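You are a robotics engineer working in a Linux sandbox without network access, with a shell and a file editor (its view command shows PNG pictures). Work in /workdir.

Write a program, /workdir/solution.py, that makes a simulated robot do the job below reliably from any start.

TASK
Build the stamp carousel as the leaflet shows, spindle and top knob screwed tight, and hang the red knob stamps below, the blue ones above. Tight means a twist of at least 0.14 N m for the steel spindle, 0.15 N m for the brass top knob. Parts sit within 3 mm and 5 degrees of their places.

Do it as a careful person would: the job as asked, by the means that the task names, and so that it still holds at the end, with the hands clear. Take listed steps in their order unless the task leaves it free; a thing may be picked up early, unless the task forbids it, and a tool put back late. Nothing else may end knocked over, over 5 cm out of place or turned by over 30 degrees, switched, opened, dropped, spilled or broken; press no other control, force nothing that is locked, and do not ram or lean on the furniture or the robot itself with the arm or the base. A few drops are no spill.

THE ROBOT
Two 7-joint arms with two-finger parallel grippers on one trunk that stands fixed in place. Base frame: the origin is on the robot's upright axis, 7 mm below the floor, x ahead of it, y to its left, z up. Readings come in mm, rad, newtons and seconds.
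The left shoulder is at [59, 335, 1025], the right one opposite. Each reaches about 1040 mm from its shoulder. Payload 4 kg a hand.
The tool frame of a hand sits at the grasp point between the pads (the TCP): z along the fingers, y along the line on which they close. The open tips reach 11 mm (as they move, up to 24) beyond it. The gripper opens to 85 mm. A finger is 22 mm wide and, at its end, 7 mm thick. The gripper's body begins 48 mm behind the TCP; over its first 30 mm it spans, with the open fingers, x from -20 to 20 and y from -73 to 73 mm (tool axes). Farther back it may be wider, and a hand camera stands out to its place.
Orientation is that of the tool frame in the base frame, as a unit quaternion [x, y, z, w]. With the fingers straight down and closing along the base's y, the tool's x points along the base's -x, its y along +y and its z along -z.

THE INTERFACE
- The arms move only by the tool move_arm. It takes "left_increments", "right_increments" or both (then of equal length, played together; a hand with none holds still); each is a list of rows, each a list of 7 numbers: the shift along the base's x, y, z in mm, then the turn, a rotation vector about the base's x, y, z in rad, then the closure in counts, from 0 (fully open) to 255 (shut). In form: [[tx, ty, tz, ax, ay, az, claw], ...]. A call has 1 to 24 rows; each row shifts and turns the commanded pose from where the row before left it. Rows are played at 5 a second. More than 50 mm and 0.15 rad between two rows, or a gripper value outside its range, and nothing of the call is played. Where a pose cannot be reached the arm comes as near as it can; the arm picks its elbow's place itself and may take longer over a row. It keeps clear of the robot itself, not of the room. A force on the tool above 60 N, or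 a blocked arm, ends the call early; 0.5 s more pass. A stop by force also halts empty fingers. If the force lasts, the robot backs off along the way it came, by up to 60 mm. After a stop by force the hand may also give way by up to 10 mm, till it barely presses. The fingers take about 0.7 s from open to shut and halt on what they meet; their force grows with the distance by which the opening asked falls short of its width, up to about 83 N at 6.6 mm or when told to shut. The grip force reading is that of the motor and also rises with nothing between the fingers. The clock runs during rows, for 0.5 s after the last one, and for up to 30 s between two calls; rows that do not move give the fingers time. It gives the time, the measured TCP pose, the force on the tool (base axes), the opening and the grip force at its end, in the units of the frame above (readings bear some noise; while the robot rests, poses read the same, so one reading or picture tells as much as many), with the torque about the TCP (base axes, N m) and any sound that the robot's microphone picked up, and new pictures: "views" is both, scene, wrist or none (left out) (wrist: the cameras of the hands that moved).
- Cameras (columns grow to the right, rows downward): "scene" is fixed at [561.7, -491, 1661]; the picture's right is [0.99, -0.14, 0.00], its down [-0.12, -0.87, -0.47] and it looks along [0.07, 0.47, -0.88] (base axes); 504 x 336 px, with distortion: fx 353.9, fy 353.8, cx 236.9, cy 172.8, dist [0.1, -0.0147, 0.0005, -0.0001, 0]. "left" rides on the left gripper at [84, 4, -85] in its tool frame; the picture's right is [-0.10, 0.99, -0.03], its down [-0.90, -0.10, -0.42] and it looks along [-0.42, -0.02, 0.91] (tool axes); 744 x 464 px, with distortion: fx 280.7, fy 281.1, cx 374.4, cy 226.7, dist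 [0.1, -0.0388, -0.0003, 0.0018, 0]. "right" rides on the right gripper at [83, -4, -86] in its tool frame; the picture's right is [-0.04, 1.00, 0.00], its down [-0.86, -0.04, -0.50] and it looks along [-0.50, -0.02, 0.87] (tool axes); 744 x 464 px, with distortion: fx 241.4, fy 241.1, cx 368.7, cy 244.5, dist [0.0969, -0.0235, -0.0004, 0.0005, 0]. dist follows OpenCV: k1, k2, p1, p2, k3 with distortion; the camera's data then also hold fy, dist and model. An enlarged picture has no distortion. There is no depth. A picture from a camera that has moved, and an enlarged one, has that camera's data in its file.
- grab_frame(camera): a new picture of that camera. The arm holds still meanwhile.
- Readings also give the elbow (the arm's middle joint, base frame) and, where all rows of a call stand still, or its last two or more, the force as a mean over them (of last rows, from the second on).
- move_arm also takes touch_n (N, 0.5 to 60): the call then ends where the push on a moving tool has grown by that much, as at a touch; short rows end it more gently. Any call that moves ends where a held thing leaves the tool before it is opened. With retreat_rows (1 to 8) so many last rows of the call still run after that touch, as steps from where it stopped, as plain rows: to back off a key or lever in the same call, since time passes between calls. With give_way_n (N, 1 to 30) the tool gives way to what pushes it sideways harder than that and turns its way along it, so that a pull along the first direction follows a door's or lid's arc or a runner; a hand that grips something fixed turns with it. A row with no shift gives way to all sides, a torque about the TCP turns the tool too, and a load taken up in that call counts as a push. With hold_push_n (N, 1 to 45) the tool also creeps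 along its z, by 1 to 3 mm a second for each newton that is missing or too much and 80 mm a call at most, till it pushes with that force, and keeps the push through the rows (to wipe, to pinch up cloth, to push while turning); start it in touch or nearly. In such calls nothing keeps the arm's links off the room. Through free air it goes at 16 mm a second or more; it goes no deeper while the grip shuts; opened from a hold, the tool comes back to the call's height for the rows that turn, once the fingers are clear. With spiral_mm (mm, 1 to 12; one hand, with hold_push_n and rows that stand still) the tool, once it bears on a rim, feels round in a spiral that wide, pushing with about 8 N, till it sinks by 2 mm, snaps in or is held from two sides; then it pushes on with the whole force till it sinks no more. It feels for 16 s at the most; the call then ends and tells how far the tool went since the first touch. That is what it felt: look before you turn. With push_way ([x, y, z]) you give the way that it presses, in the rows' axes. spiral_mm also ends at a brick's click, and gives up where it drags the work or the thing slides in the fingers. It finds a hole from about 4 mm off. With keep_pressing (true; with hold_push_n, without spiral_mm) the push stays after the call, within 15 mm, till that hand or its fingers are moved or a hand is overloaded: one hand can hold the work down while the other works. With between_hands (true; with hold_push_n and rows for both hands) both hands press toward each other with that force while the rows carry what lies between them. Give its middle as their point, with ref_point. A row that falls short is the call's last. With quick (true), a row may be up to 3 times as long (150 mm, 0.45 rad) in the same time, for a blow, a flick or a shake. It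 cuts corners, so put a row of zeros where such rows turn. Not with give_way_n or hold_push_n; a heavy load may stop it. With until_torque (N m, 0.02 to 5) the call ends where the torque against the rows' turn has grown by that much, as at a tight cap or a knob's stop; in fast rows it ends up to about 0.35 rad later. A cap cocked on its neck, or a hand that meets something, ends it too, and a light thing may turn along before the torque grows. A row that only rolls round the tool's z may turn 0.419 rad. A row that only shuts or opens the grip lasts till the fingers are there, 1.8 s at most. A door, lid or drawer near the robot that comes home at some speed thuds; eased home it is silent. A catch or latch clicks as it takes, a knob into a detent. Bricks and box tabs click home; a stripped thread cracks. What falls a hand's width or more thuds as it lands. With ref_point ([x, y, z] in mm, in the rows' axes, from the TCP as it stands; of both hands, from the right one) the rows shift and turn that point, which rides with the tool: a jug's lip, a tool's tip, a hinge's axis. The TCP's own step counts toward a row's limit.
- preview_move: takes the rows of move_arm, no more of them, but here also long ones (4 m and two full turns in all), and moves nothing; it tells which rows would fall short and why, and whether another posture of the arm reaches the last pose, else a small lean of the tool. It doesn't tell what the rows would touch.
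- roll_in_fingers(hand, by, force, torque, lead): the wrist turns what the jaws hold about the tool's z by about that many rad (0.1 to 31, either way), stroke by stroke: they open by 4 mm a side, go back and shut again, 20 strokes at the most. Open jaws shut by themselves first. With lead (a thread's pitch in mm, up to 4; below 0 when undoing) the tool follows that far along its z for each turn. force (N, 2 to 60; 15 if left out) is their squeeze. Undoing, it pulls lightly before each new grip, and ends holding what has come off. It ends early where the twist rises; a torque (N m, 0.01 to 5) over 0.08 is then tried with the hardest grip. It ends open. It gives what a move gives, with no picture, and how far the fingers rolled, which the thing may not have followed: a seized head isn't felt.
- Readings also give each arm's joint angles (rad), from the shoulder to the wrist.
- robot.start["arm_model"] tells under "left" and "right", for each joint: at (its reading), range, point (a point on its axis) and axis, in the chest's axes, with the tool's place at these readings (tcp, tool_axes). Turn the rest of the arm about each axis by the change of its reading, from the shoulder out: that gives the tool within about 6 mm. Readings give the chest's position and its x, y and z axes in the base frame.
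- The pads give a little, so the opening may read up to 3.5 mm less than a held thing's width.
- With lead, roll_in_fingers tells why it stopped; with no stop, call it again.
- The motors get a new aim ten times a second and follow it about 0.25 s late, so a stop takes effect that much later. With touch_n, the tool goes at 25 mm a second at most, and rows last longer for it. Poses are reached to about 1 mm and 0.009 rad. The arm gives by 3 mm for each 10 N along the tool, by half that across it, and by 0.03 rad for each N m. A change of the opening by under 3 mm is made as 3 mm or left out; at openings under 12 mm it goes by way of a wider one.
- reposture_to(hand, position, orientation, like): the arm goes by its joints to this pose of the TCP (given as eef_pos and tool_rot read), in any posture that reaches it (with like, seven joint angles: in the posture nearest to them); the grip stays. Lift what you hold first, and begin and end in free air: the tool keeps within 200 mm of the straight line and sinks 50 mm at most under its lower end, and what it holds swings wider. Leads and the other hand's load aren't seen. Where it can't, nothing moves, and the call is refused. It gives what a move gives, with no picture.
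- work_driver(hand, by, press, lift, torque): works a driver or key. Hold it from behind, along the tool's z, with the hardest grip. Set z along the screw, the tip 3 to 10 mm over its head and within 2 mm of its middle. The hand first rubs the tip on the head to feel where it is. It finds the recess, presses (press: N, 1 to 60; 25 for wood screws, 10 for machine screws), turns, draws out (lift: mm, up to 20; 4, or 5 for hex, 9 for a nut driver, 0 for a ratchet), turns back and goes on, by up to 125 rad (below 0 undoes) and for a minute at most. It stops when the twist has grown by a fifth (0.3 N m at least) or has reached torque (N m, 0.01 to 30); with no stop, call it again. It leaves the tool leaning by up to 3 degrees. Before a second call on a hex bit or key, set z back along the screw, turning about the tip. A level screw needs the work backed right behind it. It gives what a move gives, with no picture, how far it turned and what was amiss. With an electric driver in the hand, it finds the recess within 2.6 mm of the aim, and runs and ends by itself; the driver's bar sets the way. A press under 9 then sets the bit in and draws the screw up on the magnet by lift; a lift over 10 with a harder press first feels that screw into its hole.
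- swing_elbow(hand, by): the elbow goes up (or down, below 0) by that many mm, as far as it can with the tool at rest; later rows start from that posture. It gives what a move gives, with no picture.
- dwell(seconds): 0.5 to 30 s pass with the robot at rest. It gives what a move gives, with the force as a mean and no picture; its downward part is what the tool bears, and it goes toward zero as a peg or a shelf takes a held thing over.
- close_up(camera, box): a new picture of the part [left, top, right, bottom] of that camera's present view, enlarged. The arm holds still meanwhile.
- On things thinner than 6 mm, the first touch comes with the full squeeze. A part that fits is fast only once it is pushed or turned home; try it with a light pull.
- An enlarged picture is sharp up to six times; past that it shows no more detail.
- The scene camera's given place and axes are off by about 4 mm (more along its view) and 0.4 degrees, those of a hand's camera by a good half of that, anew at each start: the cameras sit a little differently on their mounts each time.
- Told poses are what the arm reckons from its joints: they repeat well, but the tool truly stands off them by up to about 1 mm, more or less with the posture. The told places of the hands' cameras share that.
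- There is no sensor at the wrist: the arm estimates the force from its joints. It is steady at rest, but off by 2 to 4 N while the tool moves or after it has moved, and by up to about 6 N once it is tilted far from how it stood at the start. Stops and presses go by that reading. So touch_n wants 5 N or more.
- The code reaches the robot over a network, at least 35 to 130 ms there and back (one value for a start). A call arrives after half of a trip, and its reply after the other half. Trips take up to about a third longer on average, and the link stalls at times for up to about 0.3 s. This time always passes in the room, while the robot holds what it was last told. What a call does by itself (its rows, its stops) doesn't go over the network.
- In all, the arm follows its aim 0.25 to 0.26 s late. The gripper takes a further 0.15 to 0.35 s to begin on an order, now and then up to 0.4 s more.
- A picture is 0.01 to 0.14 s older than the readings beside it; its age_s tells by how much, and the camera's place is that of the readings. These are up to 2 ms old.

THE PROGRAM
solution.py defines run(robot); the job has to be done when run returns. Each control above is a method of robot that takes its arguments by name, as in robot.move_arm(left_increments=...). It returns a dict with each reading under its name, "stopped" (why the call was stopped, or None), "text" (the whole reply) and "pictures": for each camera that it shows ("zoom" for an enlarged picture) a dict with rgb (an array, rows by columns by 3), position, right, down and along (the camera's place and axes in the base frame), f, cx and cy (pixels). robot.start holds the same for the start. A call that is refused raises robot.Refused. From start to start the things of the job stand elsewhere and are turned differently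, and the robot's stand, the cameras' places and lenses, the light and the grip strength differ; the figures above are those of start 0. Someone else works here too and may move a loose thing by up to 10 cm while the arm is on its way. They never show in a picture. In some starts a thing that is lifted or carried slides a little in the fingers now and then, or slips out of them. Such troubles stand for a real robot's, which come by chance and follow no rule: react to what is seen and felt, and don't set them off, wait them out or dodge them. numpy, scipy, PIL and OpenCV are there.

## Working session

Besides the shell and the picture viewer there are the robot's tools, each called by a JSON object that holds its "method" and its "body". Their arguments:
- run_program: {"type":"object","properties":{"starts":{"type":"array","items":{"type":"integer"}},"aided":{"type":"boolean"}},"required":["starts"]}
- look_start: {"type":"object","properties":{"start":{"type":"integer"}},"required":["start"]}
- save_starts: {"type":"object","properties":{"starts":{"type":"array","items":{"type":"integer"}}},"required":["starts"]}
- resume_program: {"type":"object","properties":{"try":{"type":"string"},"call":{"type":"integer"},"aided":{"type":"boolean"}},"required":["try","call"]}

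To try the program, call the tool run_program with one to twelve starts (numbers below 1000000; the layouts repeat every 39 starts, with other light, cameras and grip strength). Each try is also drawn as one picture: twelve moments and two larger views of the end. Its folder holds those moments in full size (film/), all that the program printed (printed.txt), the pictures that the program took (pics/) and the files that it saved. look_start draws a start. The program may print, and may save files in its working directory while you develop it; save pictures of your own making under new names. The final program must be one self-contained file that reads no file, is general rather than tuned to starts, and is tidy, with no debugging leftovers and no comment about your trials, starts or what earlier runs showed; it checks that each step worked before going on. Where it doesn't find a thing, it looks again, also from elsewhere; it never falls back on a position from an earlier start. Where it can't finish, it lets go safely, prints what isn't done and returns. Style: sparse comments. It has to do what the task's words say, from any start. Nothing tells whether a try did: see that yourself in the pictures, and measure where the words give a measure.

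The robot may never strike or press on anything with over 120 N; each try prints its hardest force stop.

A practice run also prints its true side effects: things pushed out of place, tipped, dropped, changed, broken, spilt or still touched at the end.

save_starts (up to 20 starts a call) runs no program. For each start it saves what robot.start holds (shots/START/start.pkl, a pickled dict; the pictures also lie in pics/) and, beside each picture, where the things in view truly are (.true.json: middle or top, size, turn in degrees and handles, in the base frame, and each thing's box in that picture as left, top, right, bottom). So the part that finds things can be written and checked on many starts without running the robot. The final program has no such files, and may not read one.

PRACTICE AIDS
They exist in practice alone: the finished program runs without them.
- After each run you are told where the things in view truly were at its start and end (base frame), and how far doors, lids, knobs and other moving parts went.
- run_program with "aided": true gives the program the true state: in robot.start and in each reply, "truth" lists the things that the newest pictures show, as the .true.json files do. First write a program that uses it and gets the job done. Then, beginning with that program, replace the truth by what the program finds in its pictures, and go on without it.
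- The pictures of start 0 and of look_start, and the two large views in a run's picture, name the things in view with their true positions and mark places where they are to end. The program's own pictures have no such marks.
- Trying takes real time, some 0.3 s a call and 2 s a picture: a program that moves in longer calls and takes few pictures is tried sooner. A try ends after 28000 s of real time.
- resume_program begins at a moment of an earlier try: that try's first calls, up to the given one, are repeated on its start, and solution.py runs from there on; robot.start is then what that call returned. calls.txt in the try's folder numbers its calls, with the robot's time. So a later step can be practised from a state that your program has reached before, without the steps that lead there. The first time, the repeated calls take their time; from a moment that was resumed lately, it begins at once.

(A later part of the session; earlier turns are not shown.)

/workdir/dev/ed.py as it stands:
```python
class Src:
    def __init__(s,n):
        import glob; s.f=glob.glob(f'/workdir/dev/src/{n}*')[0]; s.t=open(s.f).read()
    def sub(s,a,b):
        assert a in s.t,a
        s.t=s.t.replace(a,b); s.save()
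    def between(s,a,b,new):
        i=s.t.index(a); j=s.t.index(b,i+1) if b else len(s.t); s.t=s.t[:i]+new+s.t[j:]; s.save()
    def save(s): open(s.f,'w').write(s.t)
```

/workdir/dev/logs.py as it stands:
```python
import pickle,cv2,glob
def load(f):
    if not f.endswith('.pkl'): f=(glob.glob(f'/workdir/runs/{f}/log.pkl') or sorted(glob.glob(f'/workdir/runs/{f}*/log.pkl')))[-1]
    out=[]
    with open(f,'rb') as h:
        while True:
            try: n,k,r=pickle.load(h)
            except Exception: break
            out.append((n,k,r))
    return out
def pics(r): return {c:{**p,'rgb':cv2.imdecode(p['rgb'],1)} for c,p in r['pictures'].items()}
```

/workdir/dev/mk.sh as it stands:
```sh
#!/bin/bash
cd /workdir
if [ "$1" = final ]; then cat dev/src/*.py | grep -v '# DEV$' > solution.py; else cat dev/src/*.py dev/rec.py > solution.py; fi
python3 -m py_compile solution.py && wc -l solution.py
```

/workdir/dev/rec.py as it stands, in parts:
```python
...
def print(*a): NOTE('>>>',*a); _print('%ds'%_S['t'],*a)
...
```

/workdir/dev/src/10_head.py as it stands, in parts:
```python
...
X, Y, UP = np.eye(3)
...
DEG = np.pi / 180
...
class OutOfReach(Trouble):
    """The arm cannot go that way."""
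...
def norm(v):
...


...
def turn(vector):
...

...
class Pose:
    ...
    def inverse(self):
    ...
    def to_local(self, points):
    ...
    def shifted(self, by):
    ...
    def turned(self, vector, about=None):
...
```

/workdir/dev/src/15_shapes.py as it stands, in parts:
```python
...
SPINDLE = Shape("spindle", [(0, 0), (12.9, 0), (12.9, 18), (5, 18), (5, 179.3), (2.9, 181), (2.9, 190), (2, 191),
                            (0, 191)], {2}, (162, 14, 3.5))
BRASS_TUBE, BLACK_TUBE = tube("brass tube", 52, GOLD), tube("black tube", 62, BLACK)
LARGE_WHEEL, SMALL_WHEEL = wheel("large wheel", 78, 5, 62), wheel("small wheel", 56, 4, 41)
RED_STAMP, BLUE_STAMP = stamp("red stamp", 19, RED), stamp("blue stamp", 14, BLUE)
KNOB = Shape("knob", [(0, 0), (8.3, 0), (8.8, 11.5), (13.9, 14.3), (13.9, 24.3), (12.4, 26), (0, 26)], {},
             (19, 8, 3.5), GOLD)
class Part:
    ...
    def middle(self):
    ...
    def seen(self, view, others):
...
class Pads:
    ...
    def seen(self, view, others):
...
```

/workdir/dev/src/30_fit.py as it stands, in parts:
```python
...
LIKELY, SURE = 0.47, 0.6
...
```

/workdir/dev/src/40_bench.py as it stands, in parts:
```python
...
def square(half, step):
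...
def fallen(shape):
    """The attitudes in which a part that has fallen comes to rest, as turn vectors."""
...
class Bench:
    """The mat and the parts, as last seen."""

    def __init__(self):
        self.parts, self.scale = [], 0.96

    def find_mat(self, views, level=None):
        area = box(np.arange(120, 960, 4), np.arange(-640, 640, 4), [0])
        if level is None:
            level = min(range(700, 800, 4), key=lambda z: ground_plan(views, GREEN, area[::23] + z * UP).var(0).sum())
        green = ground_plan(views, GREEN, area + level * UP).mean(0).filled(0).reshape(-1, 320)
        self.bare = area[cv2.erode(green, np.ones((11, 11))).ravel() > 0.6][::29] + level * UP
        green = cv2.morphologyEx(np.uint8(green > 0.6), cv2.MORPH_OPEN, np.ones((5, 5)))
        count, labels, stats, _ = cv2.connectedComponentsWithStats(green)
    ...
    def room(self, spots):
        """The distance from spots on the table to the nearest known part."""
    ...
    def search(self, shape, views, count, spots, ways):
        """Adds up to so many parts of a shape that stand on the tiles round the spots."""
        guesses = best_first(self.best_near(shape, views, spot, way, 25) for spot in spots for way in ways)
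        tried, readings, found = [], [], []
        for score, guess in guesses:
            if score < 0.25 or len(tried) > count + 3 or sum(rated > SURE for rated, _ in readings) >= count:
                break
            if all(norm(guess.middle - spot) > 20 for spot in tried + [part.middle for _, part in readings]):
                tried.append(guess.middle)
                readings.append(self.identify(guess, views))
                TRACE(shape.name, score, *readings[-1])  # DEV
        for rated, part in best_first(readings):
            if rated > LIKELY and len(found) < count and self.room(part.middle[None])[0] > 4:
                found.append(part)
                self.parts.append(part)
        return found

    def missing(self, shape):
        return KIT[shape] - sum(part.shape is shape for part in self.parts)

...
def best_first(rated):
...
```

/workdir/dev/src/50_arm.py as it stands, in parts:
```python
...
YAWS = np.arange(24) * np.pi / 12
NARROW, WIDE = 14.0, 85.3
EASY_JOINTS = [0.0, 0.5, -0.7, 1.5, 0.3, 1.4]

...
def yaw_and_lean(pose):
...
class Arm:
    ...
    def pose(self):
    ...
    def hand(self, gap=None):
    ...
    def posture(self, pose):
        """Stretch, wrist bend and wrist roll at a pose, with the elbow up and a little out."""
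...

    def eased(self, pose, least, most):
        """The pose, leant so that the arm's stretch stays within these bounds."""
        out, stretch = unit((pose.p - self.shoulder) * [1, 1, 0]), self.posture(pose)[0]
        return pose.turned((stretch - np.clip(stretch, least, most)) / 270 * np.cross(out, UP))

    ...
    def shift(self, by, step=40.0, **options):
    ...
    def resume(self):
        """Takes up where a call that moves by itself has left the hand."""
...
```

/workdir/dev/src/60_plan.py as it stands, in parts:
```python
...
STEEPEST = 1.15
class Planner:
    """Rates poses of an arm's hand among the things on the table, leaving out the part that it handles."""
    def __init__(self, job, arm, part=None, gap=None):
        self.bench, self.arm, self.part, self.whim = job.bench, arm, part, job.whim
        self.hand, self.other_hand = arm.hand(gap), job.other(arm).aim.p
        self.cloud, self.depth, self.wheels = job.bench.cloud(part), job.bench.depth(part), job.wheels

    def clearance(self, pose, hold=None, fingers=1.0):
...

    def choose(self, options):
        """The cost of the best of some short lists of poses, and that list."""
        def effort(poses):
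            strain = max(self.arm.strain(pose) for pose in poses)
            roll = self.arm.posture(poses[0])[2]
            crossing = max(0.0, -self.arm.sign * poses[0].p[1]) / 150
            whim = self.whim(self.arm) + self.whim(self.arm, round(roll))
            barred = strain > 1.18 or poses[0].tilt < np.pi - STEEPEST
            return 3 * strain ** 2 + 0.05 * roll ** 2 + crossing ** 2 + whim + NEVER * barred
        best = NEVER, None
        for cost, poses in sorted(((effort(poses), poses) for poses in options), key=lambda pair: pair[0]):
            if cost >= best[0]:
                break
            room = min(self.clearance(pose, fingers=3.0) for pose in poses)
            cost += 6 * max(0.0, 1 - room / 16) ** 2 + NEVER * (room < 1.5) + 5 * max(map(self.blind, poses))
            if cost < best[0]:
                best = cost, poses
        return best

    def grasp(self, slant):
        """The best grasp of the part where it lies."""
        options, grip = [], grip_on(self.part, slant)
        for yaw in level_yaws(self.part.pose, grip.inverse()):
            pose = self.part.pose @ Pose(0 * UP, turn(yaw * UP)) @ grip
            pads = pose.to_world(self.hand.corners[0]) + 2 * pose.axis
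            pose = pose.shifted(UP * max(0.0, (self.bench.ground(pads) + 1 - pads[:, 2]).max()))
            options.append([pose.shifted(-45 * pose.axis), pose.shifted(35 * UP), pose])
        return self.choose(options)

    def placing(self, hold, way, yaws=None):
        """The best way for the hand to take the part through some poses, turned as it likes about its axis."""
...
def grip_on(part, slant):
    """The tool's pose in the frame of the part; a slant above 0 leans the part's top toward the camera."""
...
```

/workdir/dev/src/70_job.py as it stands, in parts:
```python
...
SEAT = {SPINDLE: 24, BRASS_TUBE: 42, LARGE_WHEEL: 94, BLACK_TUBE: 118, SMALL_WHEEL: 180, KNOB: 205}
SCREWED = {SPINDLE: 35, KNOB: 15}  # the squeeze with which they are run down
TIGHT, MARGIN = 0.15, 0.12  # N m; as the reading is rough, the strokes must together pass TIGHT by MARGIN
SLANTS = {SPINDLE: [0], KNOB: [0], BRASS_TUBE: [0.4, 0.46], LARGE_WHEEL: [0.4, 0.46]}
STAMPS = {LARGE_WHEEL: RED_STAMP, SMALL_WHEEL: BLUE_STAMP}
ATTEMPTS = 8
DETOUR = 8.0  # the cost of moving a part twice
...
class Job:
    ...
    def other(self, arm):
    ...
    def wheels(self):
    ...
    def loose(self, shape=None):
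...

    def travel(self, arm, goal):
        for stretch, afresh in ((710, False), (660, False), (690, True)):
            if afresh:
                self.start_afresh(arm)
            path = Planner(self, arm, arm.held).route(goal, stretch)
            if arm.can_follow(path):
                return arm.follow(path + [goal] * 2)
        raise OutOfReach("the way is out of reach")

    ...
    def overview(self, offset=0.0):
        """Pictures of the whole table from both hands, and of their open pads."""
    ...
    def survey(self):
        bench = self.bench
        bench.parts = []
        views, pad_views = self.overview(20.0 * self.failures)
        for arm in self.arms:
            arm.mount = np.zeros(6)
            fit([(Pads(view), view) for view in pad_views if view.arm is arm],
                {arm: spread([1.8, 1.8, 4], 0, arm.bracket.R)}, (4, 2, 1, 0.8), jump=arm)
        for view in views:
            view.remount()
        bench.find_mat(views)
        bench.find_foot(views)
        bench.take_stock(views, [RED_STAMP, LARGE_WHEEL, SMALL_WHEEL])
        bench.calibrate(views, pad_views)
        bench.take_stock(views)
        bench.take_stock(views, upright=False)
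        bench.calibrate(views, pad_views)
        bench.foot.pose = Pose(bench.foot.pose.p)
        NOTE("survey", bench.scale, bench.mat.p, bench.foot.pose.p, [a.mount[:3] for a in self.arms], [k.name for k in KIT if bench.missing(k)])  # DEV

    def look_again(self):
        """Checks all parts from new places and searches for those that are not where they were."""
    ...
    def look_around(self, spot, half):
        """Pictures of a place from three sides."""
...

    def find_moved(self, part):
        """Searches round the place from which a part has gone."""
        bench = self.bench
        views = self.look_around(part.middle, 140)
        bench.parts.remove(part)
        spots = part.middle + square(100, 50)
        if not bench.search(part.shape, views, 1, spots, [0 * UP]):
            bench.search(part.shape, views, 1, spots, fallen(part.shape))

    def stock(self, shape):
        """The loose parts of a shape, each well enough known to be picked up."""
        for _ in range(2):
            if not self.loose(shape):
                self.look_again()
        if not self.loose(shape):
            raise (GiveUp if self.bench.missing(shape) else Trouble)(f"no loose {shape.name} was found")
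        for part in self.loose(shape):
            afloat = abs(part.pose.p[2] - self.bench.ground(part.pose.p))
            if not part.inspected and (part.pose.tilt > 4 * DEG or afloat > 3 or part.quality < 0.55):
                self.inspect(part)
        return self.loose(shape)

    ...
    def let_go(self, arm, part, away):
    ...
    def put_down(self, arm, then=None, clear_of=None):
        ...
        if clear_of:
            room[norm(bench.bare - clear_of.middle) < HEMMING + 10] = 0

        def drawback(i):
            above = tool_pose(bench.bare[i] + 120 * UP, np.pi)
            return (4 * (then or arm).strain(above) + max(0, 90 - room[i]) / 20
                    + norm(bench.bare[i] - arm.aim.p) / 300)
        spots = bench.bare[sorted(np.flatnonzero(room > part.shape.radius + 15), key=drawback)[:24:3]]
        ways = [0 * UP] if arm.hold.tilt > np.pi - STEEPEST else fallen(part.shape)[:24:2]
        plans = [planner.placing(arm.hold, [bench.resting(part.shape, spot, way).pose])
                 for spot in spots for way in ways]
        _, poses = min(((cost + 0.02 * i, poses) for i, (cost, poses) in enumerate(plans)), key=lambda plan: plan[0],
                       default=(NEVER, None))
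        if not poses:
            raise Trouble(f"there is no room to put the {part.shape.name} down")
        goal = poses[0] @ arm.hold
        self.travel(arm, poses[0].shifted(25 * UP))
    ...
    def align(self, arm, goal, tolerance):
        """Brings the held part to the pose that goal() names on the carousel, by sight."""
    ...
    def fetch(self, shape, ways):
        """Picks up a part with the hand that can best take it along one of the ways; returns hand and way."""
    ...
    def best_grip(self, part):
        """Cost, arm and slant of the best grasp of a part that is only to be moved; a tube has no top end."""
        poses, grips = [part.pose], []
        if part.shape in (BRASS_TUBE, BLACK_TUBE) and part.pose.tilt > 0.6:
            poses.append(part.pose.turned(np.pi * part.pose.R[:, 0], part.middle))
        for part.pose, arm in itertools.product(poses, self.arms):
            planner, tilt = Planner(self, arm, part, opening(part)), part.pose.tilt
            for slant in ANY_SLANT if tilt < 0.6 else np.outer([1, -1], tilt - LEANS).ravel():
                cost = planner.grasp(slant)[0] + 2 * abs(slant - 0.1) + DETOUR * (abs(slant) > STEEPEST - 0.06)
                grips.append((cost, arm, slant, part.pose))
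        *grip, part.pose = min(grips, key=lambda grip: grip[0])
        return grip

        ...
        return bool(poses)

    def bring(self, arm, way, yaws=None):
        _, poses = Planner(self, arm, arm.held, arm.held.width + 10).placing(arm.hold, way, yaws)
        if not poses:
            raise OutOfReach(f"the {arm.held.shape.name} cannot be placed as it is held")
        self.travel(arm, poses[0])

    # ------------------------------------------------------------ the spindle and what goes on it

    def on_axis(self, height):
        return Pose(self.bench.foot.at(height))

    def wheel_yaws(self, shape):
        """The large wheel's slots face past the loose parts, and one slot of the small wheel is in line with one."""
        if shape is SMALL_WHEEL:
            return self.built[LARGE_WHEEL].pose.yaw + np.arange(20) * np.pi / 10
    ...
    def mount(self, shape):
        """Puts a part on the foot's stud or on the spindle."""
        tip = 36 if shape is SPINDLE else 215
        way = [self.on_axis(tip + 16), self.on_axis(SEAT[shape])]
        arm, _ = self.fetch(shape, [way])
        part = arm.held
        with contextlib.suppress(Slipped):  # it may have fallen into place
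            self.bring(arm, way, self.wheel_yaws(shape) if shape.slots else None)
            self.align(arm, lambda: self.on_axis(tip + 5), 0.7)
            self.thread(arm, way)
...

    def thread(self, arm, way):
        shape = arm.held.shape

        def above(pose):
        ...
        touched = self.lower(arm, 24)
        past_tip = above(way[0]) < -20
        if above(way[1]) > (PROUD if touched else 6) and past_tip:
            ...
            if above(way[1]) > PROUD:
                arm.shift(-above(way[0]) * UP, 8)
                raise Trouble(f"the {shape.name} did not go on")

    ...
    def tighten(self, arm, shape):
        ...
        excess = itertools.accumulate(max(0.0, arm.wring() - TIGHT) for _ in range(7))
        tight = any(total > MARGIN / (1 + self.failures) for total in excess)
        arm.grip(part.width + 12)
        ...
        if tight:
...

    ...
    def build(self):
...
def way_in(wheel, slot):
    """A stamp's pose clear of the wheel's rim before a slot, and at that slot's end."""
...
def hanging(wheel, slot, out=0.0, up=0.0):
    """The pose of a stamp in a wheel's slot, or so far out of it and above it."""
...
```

```bash
cd /workdir && cat > dev/again.py <<'E'
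exec(open('/workdir/dev/off.py').read())
def NOTE(*a): pass
def YAWS_NOW(arm):
    if 'truth' in arm.link.robot.start: arm.link.robot.grab_frame(camera='x')
class Stop(BaseException): pass
def rerun(name,upto):
    L=load(name)
    class Fake:
        class Refused(Exception): pass
        def __init__(s): s.i=0; s.start={**L[0][2],'pictures':pics(L[0][2])}
        def __getattr__(s,n):
            def f(**k):
                if s.i>=upto: raise Stop
                s.i+=1; assert L[s.i][0]==n,(s.i,n,L[s.i][0]); return {**L[s.i][2],'pictures':pics(L[s.i][2])}
            return f
    j=Job(Fake())
    try: j.build()
    except Stop: pass
    return j
E
cat > /tmp/c.py <<'E'
exec(open('/workdir/dev/again.py').read())
j=rerun('033_start146',354); j.failures=0
k=j.loose(KNOB)[0]
print(j.bench.foot.pose.p,j.bench.scale)
for a in j.arms:
    print(a.side,a.upper+a.fore,a.palm,a.shoulder,[round(a.posture(j.on_axis(h)@grip_on(k,0))[0],1) for h in (231,223,220,212,205)])
E
cat > /tmp/d.py <<'E'
exec(open('/workdir/dev/again.py').read())
j=rerun('033_start139',284); j.failures=0
a=[a for a in j.arms if a.held][0]; w=j.wheels[0]; slot=[s for s in range(5) if (w,s) not in j.hung][0]
P=Planner(j,a,a.held,a.held.width+10)
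print(a.hold.p,a.hold.R,grip_on(a.held,-.2).inverse().p)
for hold in (a.hold,grip_on(a.held,-.2).inverse()):
    print(P.placing(hold,way_in(w,slot))[0])
    for yaw in YAWS:
        poses=[p@Pose(0*UP,turn(yaw*UP))@hold.inverse() for p in way_in(w,slot)]
        print('%.0f:%.2f/%.1f'%(yaw/DEG,max(map(a.strain,poses)),min(P.clearance(p,fingers=3.) for p in poses)),end=' ')
    print()
E
(python3 /tmp/c.py > /tmp/c.out 2>&1 &  python3 /tmp/d.py > /tmp/d.out 2>&1; wait); cat /tmp/c.out /tmp/d.out; python3 - <<'E'
import json,glob
r=[]
for s in range(40):
    for t in json.load(open(glob.glob(f'/workdir/shots/{s}/**/*scene.true.json',recursive=True)[0])):
        if isinstance(t,dict) and 'foot' in t['name']: r.append((s,t['centre']))
print(sorted(r,key=lambda a:-a[1][0])[:6], r[2], r[22], r[0], r[39])
E
```

```text
Setback: the arm fell short.
Traceback (most recent call last):
  File "/tmp/c.py", line 2, in <module>
    j=rerun('033_start146',354); j.failures=0
  File "<string>", line 17, in rerun
  File "/workdir/dev/src/70_job.py", line 699, in build
    self.fill(self.built[LARGE_WHEEL])
    ~~~~~~~~~^^^^^^^^^^^^^^^^^^^^^^^^^
  File "/workdir/dev/src/70_job.py", line 688, in fill
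    if not self.persist(self.next_stamp, wheel):
           ~~~~~~~~~~~~^^^^^^^^^^^^^^^^^^^^^^^^
  File "/workdir/dev/src/70_job.py", line 669, in persist
    return step(*arguments)
  File "/workdir/dev/src/70_job.py", line 682, in next_stamp
    self.hang(wheel, empty)
    ~~~~~~~~~^^^^^^^^^^^^^^
  File "/workdir/dev/src/70_job.py", line 589, in hang
    self.bring(arm, way_in(wheel, slot))
    ~~~~~~~~~~^^^^^^^^^^^^^^^^^^^^^^^^^^
  File "/workdir/dev/src/70_job.py", line 486, in bring
    self.travel(arm, poses[0])
    ~~~~~~~~~~~^^^^^^^^^^^^^^^
  File "/workdir/dev/src/70_job.py", line 69, in travel
    if arm.can_follow(path):
       ~~~~~~~~~~~~~~^^^^^^
  File "/workdir/dev/src/50_arm.py", line 114, in can_follow
    reply = self.link.call("preview_move", **{f"{self.side}_increments": rows})
  File "/workdir/dev/src/50_arm.py", line 34, in call
    reply = getattr(self.robot, name)(**arguments)
  File "<string>", line 14, in f
AssertionError: (214, 'preview_move', 'grab_frame')
Setback: the arm fell short.
Traceback (most recent call last):
  File "/tmp/d.py", line 2, in <module>
    j=rerun('033_start139',284); j.failures=0
  File "<string>", line 17, in rerun
  File "/workdir/dev/src/70_job.py", line 699, in build
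    self.fill(self.built[LARGE_WHEEL])
    ~~~~~~~~~^^^^^^^^^^^^^^^^^^^^^^^^^
  File "/workdir/dev/src/70_job.py", line 688, in fill
    if not self.persist(self.next_stamp, wheel):
           ~~~~~~~~~~~~^^^^^^^^^^^^^^^^^^^^^^^^
  File "/workdir/dev/src/70_job.py", line 669, in persist
    return step(*arguments)
  File "/workdir/dev/src/70_job.py", line 682, in next_stamp
    self.hang(wheel, empty)
    ~~~~~~~~~^^^^^^^^^^^^^^
  File "/workdir/dev/src/70_job.py", line 587, in hang
    arm, choice = self.fetch(STAMPS[wheel.shape], [way_in(wheel, slot) for slot in slots])
                  ~~~~~~~~~~^^^^^^^^^^^^^^^^^^^^^^^^^^^^^^^^^^^^^^^^^^^^^^^^^^^^^^^^^^^^^^
  File "/workdir/dev/src/70_job.py", line 436, in fetch
    self.pick(arm, parts[i], slant)
    ~~~~~~~~~^^^^^^^^^^^^^^^^^^^^^^
  File "/workdir/dev/src/70_job.py", line 334, in pick
    self.seize(arm, part, slant)
    ~~~~~~~~~~^^^^^^^^^^^^^^^^^^
  File "/workdir/dev/src/70_job.py", line 324, in seize
    hover = self.reach_round(arm, part, slant)
  File "/workdir/dev/src/70_job.py", line 298, in reach_round
    self.call_in(arm)
    ~~~~~~~~~~~~^^^^^
  File "/workdir/dev/src/70_job.py", line 93, in call_in
    self.park(self.other(arm))
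    ~~~~~~~~~^^^^^^^^^^^^^^^^^
  File "/workdir/dev/src/70_job.py", line 89, in park
    self.travel(arm, arm.perch)
    ~~~~~~~~~~~^^^^^^^^^^^^^^^^
  File "/workdir/dev/src/70_job.py", line 69, in travel
    if arm.can_follow(path):
       ~~~~~~~~~~~~~~^^^^^^
  File "/workdir/dev/src/50_arm.py", line 114, in can_follow
    reply = self.link.call("preview_move", **{f"{self.side}_increments": rows})
  File "/workdir/dev/src/50_arm.py", line 34, in call
    reply = getattr(self.robot, name)(**arguments)
  File "<string>", line 14, in f
AssertionError: (177, 'preview_move', 'close_up')Traceback (most recent call last):
  File "<stdin>", line 6, in <module>
IndexError: list index out of range
```

```bash
cd /workdir && cat > /tmp/c.py <<'E'
exec(open('/workdir/dev/again.py').read())
j=rerun('033_start146',32); j.failures=0
k=j.loose(KNOB)[0]
print(j.bench.foot.pose.p,j.bench.scale)
for a in j.arms:
    print(a.side,a.upper+a.fore,a.palm,a.shoulder,[round(a.posture(j.on_axis(h)@grip_on(k,0))[0],1) for h in (231,223,220,212,205)])
L=load('020_start29'); a=j.arms[0]; best=[]
for i,(n,k,r) in enumerate(L):
    if 'left_eef_pos' in r:
        for a in j.arms:
            p=Pose(r[a.side+'_eef_pos'],Rotation.from_quat(r[a.side+'_tool_rot']).as_matrix()); best.append((round(a.posture(p)[0],1),i,a.side,p.p,r[a.side+'_joint angles'][3]))
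print(*sorted(best,key=lambda b:-b[0])[:6],sep='\n'); print(L[0][2]['arm_model']['left']['range'][3])
import glob
F={}
for f in sorted(glob.glob('/workdir/runs/0[123]*/log.pkl')):
    import pickle
    n,k,r=pickle.load(open(f,'rb')); s=int(f.split('start')[1].split('/')[0])
    for t in r.get('truth',[]):
        if 'foot' in t['name'] and r.get('time_s')==0: F.setdefault(s%39,{})[s]=t['centre']
print([(k,v) for k,v in F.items() if len(v)>1][:5]); print(sorted((list(v.values())[0] for v in F.values()),reverse=True)[:6],len(F))
E
cat > /tmp/d.py <<'E'
exec(open('/workdir/dev/again.py').read())
j=rerun('033_start139',32); j.failures=0; b=j.bench
L=load('033_start139')
for n,k,r in L[:285]: j.link.now.update({x:r[x] for x in r if x!='pictures'})
for a in j.arms: a.resume()
for k in (SPINDLE,BRASS_TUBE,LARGE_WHEEL):
    j.built[k]=p=j.loose(k)[0]; p.pose=j.on_axis(SEAT[k]).turned(-75.5*DEG*UP)
w=j.wheels[0]; R=sorted(j.loose(RED_STAMP),key=lambda p:p.pose.p[0]); part=R.pop(0); slot=1
for s in (0,2,3,4): j.hung[w,s]=p=R.pop(); p.pose=hanging(w,s)
a=j.arms[1]; r=L[283][2]; tool=Pose(r['right_eef_pos'],Rotation.from_quat(r['right_tool_rot']).as_matrix())
hold=tool.inverse()@part.pose; print(hold.p,hold.axis,grip_on(part,-.2).inverse().p,part.pose.tilt/DEG)
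P=Planner(j,a,part,part.width+10)
for hold in (hold,grip_on(part,-.2).inverse()):
    print(P.placing(hold,way_in(w,slot))[0])
    for yaw in YAWS:
        poses=[p@Pose(0*UP,turn(yaw*UP))@hold.inverse() for p in way_in(w,slot)]
        print('%.0f:%.2f/%.1f'%(yaw_and_lean(poses[0])[0]/DEG,max(map(a.strain,poses)),min(P.clearance(p,fingers=3.) for p in poses)),end=' ')
    print()
E
(python3 /tmp/c.py > /tmp/c.out 2>&1 &  python3 /tmp/d.py > /tmp/d.out 2>&1; wait); cat /tmp/c.out /tmp/d.out; sed -n 108,120p runs/033_start139/notes.txt | cut -c1-140
```

```text
[637.36   4.43 753.85] 1.0009206269877176
left 735.2875771195932 309.5003231016084 [  56.5  334.2 1024.9] [np.float64(734.1), np.float64(730.8), np.float64(729.6), np.float64(726.4), np.float64(723.7)]
right 735.1710033412894 309.5009854588512 [  58.  -335.1 1024.9] [np.float64(737.3), np.float64(734.1), np.float64(732.9), np.float64(729.7), np.float64(727.0)]
(np.float64(735.9), 309, 'left', array([ 636. ,    1.4, 1026.2]), 0.178)
(np.float64(730.5), 327, 'left', array([ 632.1,    3.4, 1027.7]), 0.314)
(np.float64(727.0), 418, 'right', array([704.9,   1.4, 970.5]), 0.37)
(np.float64(726.7), 315, 'left', array([ 631.1,    1.8, 1009.9]), 0.375)
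(np.float64(726.5), 312, 'left', array([ 631.2,    0.9, 1010.1]), 0.375)
(np.float64(724.5), 60, 'left', array([ 632.5,    2.7, 1002.3]), 0.401)
[0.03491, 2.53073]
[(24, {24: [550.0, 38.0, 759.0], 141: [550.0, 38.0, 759.0]}), (12, {12: [432.0, 133.0, 773.0], 129: [432.0, 133.0, 773.0]}), (17, {17: [551.0, 13.0, 756.0], 134: [551.0, 13.0, 756.0]}), (14, {14: [423.0, -81.0, 773.0], 131: [423.0, -81.0, 773.0]}), (30, {30: [539.0, 51.0, 772.0], 147: [539.0, 51.0, 772.0]})]
[[639.0, 5.0, 771.0], [633.0, 3.0, 771.0], [613.0, 30.0, 764.0], [575.0, -72.0, 757.0], [555.0, -67.0, 766.0], [551.0, 13.0, 756.0]] 39
[ 9.32 -3.44 68.57] [-0.19  0.03 -0.98] [10.26  0.   71.83] 10.985236985746761
1000.0
-139:0.00/0.0 -124:0.00/0.0 -109:0.00/0.0 -94:0.00/0.0 -79:0.00/0.0 -64:0.00/0.0 -49:0.00/0.0 -34:0.00/0.0 -19:0.00/0.0 -4:0.00/0.0 11:0.21/0.0 26:0.66/0.0 41:1.15/0.0 56:1.62/0.0 71:1.27/0.0 86:0.79/0.0 101:0.34/0.2 116:0.00/0.0 131:0.00/0.0 146:0.00/0.0 161:0.00/0.0 176:0.00/0.0 -169:0.00/0.0 -154:0.00/0.0 
1.3520413137682037
-3:0.00/0.0 12:0.17/2.1 27:0.61/3.3 42:1.09/0.0 57:1.59/0.0 72:1.32/0.0 87:0.82/0.0 101:0.36/6.9 116:0.00/7.4 131:0.00/7.4 146:0.00/7.4 161:0.00/7.5 176:0.00/8.7 -169:0.00/7.5 -154:0.00/7.4 -139:0.00/7.4 -124:0.00/7.4 -109:0.00/7.3 -94:0.00/0.0 -78:0.00/0.0 -63:0.00/0.0 -48:0.00/0.0 -33:0.00/3.3 -18:0.00/2.2 
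269 571s   watch [0.1 -0.0 -0.2] [0.6 -1.7 -0.7] (0.37 0.68 0.02 0.72) (-75.5)
269 571s   sight 0.586 [0.0 0.1 0.4] 0.112
273 576s   watch [-0.1 0.1 0.1] [0.5 -1.6 -0.9] (0.37 0.66 0.03 0.75) (-75.6)
273 576s   sight 0.597 [-0.1 -0.0 0.1] 0.221
273 576s   slid 4 0.58 [-0.3 -2.0 0.2]
278 582s   watch [-0.0 -0.1 -0.0] [0.6 -1.7 -0.9] (0.38 0.66 0.02 0.75) (-75.5)
278 582s     hung 0 [0.0 0.4 30.5] 0.0638 0.793 71 0.658
278 582s     hung 2 [-0.4 0.4 30.1] 0.501 0.751 180 0.695
278 582s     hung 3 [-0.4 -0.0 30.3] 0.339 0.759 142 0.618
278 582s     hung 4 [-0.5 0.2 30.6] 0.0253 0.743 72 0.682
278 582s fetch red stamp 0.0302 0.247 1.6
281 588s pick red stamp right -0.2 [294.9 -55.7 789.6] [0.5 0.7 0.1] 0.739
284 594s >>> Setback: the red stamp cannot be placed as it is held.
```

```bash
cd /workdir && cp -r dev/src dev/src_bak33 && python3 - <<'E'
import sys; sys.path.insert(0,'dev')
from ed import Src
s=Src('40')
s.sub('''    """The mat and the parts, as last seen."""

    def __init__(self):
        self.parts, self.scale = [], 0.96
''','''    """The mat and the parts, as last seen; hunches are rated readings too weak to be trusted."""

    def __init__(self):
        self.parts, self.hunches, self.scale = [], [], 0.96
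''')
s.sub('''                self.parts.append(part)
        return found
''','''                self.parts.append(part)
            elif 0.33 < rated <= LIKELY:
                self.hunches.append((rated, part))
        return found
''')
s=Src('50')
s.sub('''EASY_JOINTS =''','''FULL_STRETCH = 730.0
EASY_JOINTS =''')
s.sub("def eased(self, pose, least, most):","def eased(self, pose, least=0.0, most=FULL_STRETCH):")
s=Src('60')
s.sub('''        self.hand, self.other_hand = arm.hand(gap), job.other(arm).aim.p
''','''        self.hand, self.other_hand, self.limit = arm.hand(gap), job.other(arm).aim.p, 1.18 + 0.03 * job.failures
''')
s.sub("strain > 1.18 or","strain > self.limit or")
s.sub('''    def choose(self, options):''','''    def can_stand(self, hold):
        """Whether the part can be stood upright on the table while it is held so."""
        return hold.tilt > np.pi - STEEPEST and hold.to_local(self.hand.corners[2:])[..., 2].min() > 2

    def choose(self, options):''')
s.sub('''            options.append([pose.shifted(-45 * pose.axis), pose.shifted(35 * UP), pose])
''','''            options.append([self.arm.eased(pose.shifted(back)) for back in (-45 * pose.axis, 35 * UP)] + [pose])
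''')
s=Src('70')
s.sub('''SCREWED = {SPINDLE: 35, KNOB: 15}  # the squeeze with which they are run down
TIGHT, MARGIN = 0.15, 0.12  # N m; as the reading is rough, the strokes must together pass TIGHT by MARGIN
''','''SCREWED = {SPINDLE: 35, KNOB: 15}  # the squeeze with which they are run down
TIGHT = 0.15  # N m
MARGIN = {SPINDLE: 0.06, KNOB: 0.12}  # as the reading is rough, the strokes must together pass TIGHT by so much
''')
s.sub("total > MARGIN / (1","total > MARGIN[shape] / (1")
s.sub('''    def travel(self, arm, goal):
''','''    def travel(self, arm, goal):
        goal = arm.eased(goal)
''')
s.sub('''        bench = self.bench
        views, _ = self.overview(self.dice''','''        bench = self.bench
        bench.hunches = []
        views, _ = self.overview(self.dice''')
s.sub('''    def stock(self, shape):
        """The loose parts of a shape, each well enough known to be picked up."""
        for _ in range(2):
            if not self.loose(shape):
                self.look_again()
''','''    def follow_hunches(self, shape):
        """Takes a close look wherever a missing part seemed to be."""
        bench, tried = self.bench, []
        for _, part in best_first(bench.hunches):
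            fresh = bench.room(part.middle[None])[0] > 4 and all(norm(part.middle - spot) > 20 for spot in tried)
            if part.shape is shape and bench.missing(shape) and fresh and len(tried) < 3:
                tried.append(part.middle)
                with contextlib.suppress(OutOfReach):
                    self.search_near(shape, part.middle, 25)

    def stock(self, shape):
        """The loose parts of a shape, each well enough known to be picked up."""
        closely = functools.partial(self.follow_hunches, shape)
        for look in (closely, self.look_again, closely, self.look_again, closely):
            if self.bench.missing(shape) and not self.loose(shape):
                look()
''')
s.between('''    def find_moved(self, part):''','''    def follow_hunches''','''    def search_near(self, shape, spot, half):
        views = self.look_around(spot, half + 40)
        spots = spot + square(half, 50)
        if not self.bench.search(shape, views, 1, spots, [0 * UP]):
            self.bench.search(shape, views, 1, spots, fallen(shape))

    def find_moved(self, part):
        """Searches round the place from which a part has gone."""
        self.bench.parts.remove(part)
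        self.search_near(part.shape, part.middle, 100)

''')
s.sub("ways = [0 * UP] if arm.hold.tilt > np.pi - STEEPEST else","ways = [0 * UP] if planner.can_stand(arm.hold) else")
s.sub('''                cost = planner.grasp(slant)[0] + 2 * abs(slant - 0.1) + DETOUR * (abs(slant) > STEEPEST - 0.06)
''','''                stands = planner.can_stand(grip_on(part, 1.055 * slant).inverse())
                cost = planner.grasp(slant)[0] + 2 * abs(slant - 0.1) + DETOUR * (not stands)
''')
s.between('''    def bring(self, arm, way, yaws=None):''','''    # ------------------------------------------------------------ the spindle''','''    def bring(self, arm, way, yaws=None, above=0.0):
        """Takes the held part to the beginning of its way; at the end it may be let go a little early."""
        planner = Planner(self, arm, arm.held, arm.held.width + 10)
        _, poses = planner.placing(arm.hold, [way[0], way[1].shifted(2 * UP)], yaws)
        if not poses:
            raise OutOfReach(f"the {arm.held.shape.name} cannot be placed as it is held")
        self.travel(arm, poses[0].shifted(above * UP))

''')
s.between('''        tip = 36 if shape is SPINDLE else 215
''','''    def thread(self''','''        over_tip = 41 if shape is SPINDLE else 220
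        way = [self.on_axis(over_tip), self.on_axis(SEAT[shape])]
        arm, _ = self.fetch(shape, [way])
        part = arm.held
        with contextlib.suppress(Slipped):  # it may have fallen into place
            self.bring(arm, way, self.wheel_yaws(shape) if shape.slots else None, 11)
            self.align(arm, lambda: self.on_axis(over_tip), 0.7)
            self.thread(arm, way)
        stays = shape in SCREWED and arm.aim.tilt > 2.9
        self.let_go(arm, part, 35 * (UP if arm.aim.tilt > 2.9 else -arm.aim.axis) * (not stays))
        self.built[shape] = part

''')
s.sub("past_tip = above(way[0]) < -20","past_tip = above(way[0]) < -9.5")
s.sub("arm.shift(-above(way[0]) * UP, 8)","arm.shift((11 - above(way[0])) * UP, 8)")
E
dev/mk.sh; cat dev/src/*.py | grep -v '# DEV$' | awk 'length>120'; python3 - <<'E'
import pickle,glob
for f in sorted(glob.glob('/workdir/runs/0[123]*/log.pkl')):
    n,k,r=pickle.load(open(f,'rb'))
    for t in r.get('truth',[]):
        if 'foot' in t['name'] and t['centre'][0]>600: print(f,t['centre'])
E
```

```text
1945 solution.py
/workdir/runs/012_start0/log.pkl [639.0, 5.0, 771.0]
/workdir/runs/013_start0/log.pkl [639.0, 5.0, 771.0]
/workdir/runs/020_start29/log.pkl [633.0, 3.0, 771.0]
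/workdir/runs/020_start38/log.pkl [613.0, 30.0, 764.0]
/workdir/runs/027_start29/log.pkl [633.0, 3.0, 771.0]
/workdir/runs/033_start146/log.pkl [633.0, 3.0, 771.0]
```

```bash
cd /workdir && ls && ls dev dev/src && wc -l dev/src/* solution.py && ls runs | tail -20
```

```text
__pycache__
dev
my
pics
runs
shots
solution.py
start0
dev:
again.py
base0.py
ed.py
logs.py
mk.sh
mk_shove.py
mont.py
off.py
rec.py
rect.py
score.py
src
src_bak14
src_bak20
src_bak31
src_bak33
src_v12
t_foot.py
t_joints.py
t_leaf.py
t_mem.py
t_plan.py
t_profile.py
t_reach.py
t_roll.py
t_route.py
t_slip.py
t_survey.py
t_tight.py
t_tilt.py
t_twist.py
tile.py
truth.py
x_close.py
x_short.py
x_show.py
x_survey.py
x_twist.py

dev/src:
10_head.py
15_shapes.py
20_view.py
30_fit.py
40_bench.py
50_arm.py
60_plan.py
70_job.py
   122 dev/src/10_head.py
   233 dev/src/15_shapes.py
    95 dev/src/20_view.py
   161 dev/src/30_fit.py
   172 dev/src/40_bench.py
   224 dev/src/50_arm.py
   123 dev/src/60_plan.py
   768 dev/src/70_job.py
  1945 solution.py
  3843 total
031_start135
031_start136
031_start137
032_start129
032_start130
032_start131
032_start133
032_start134
032_start135
033_start138
033_start139
033_start140
033_start141
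033_start142
033_start143
033_start144
033_start145
033_start146
033_start147
033_start148
```

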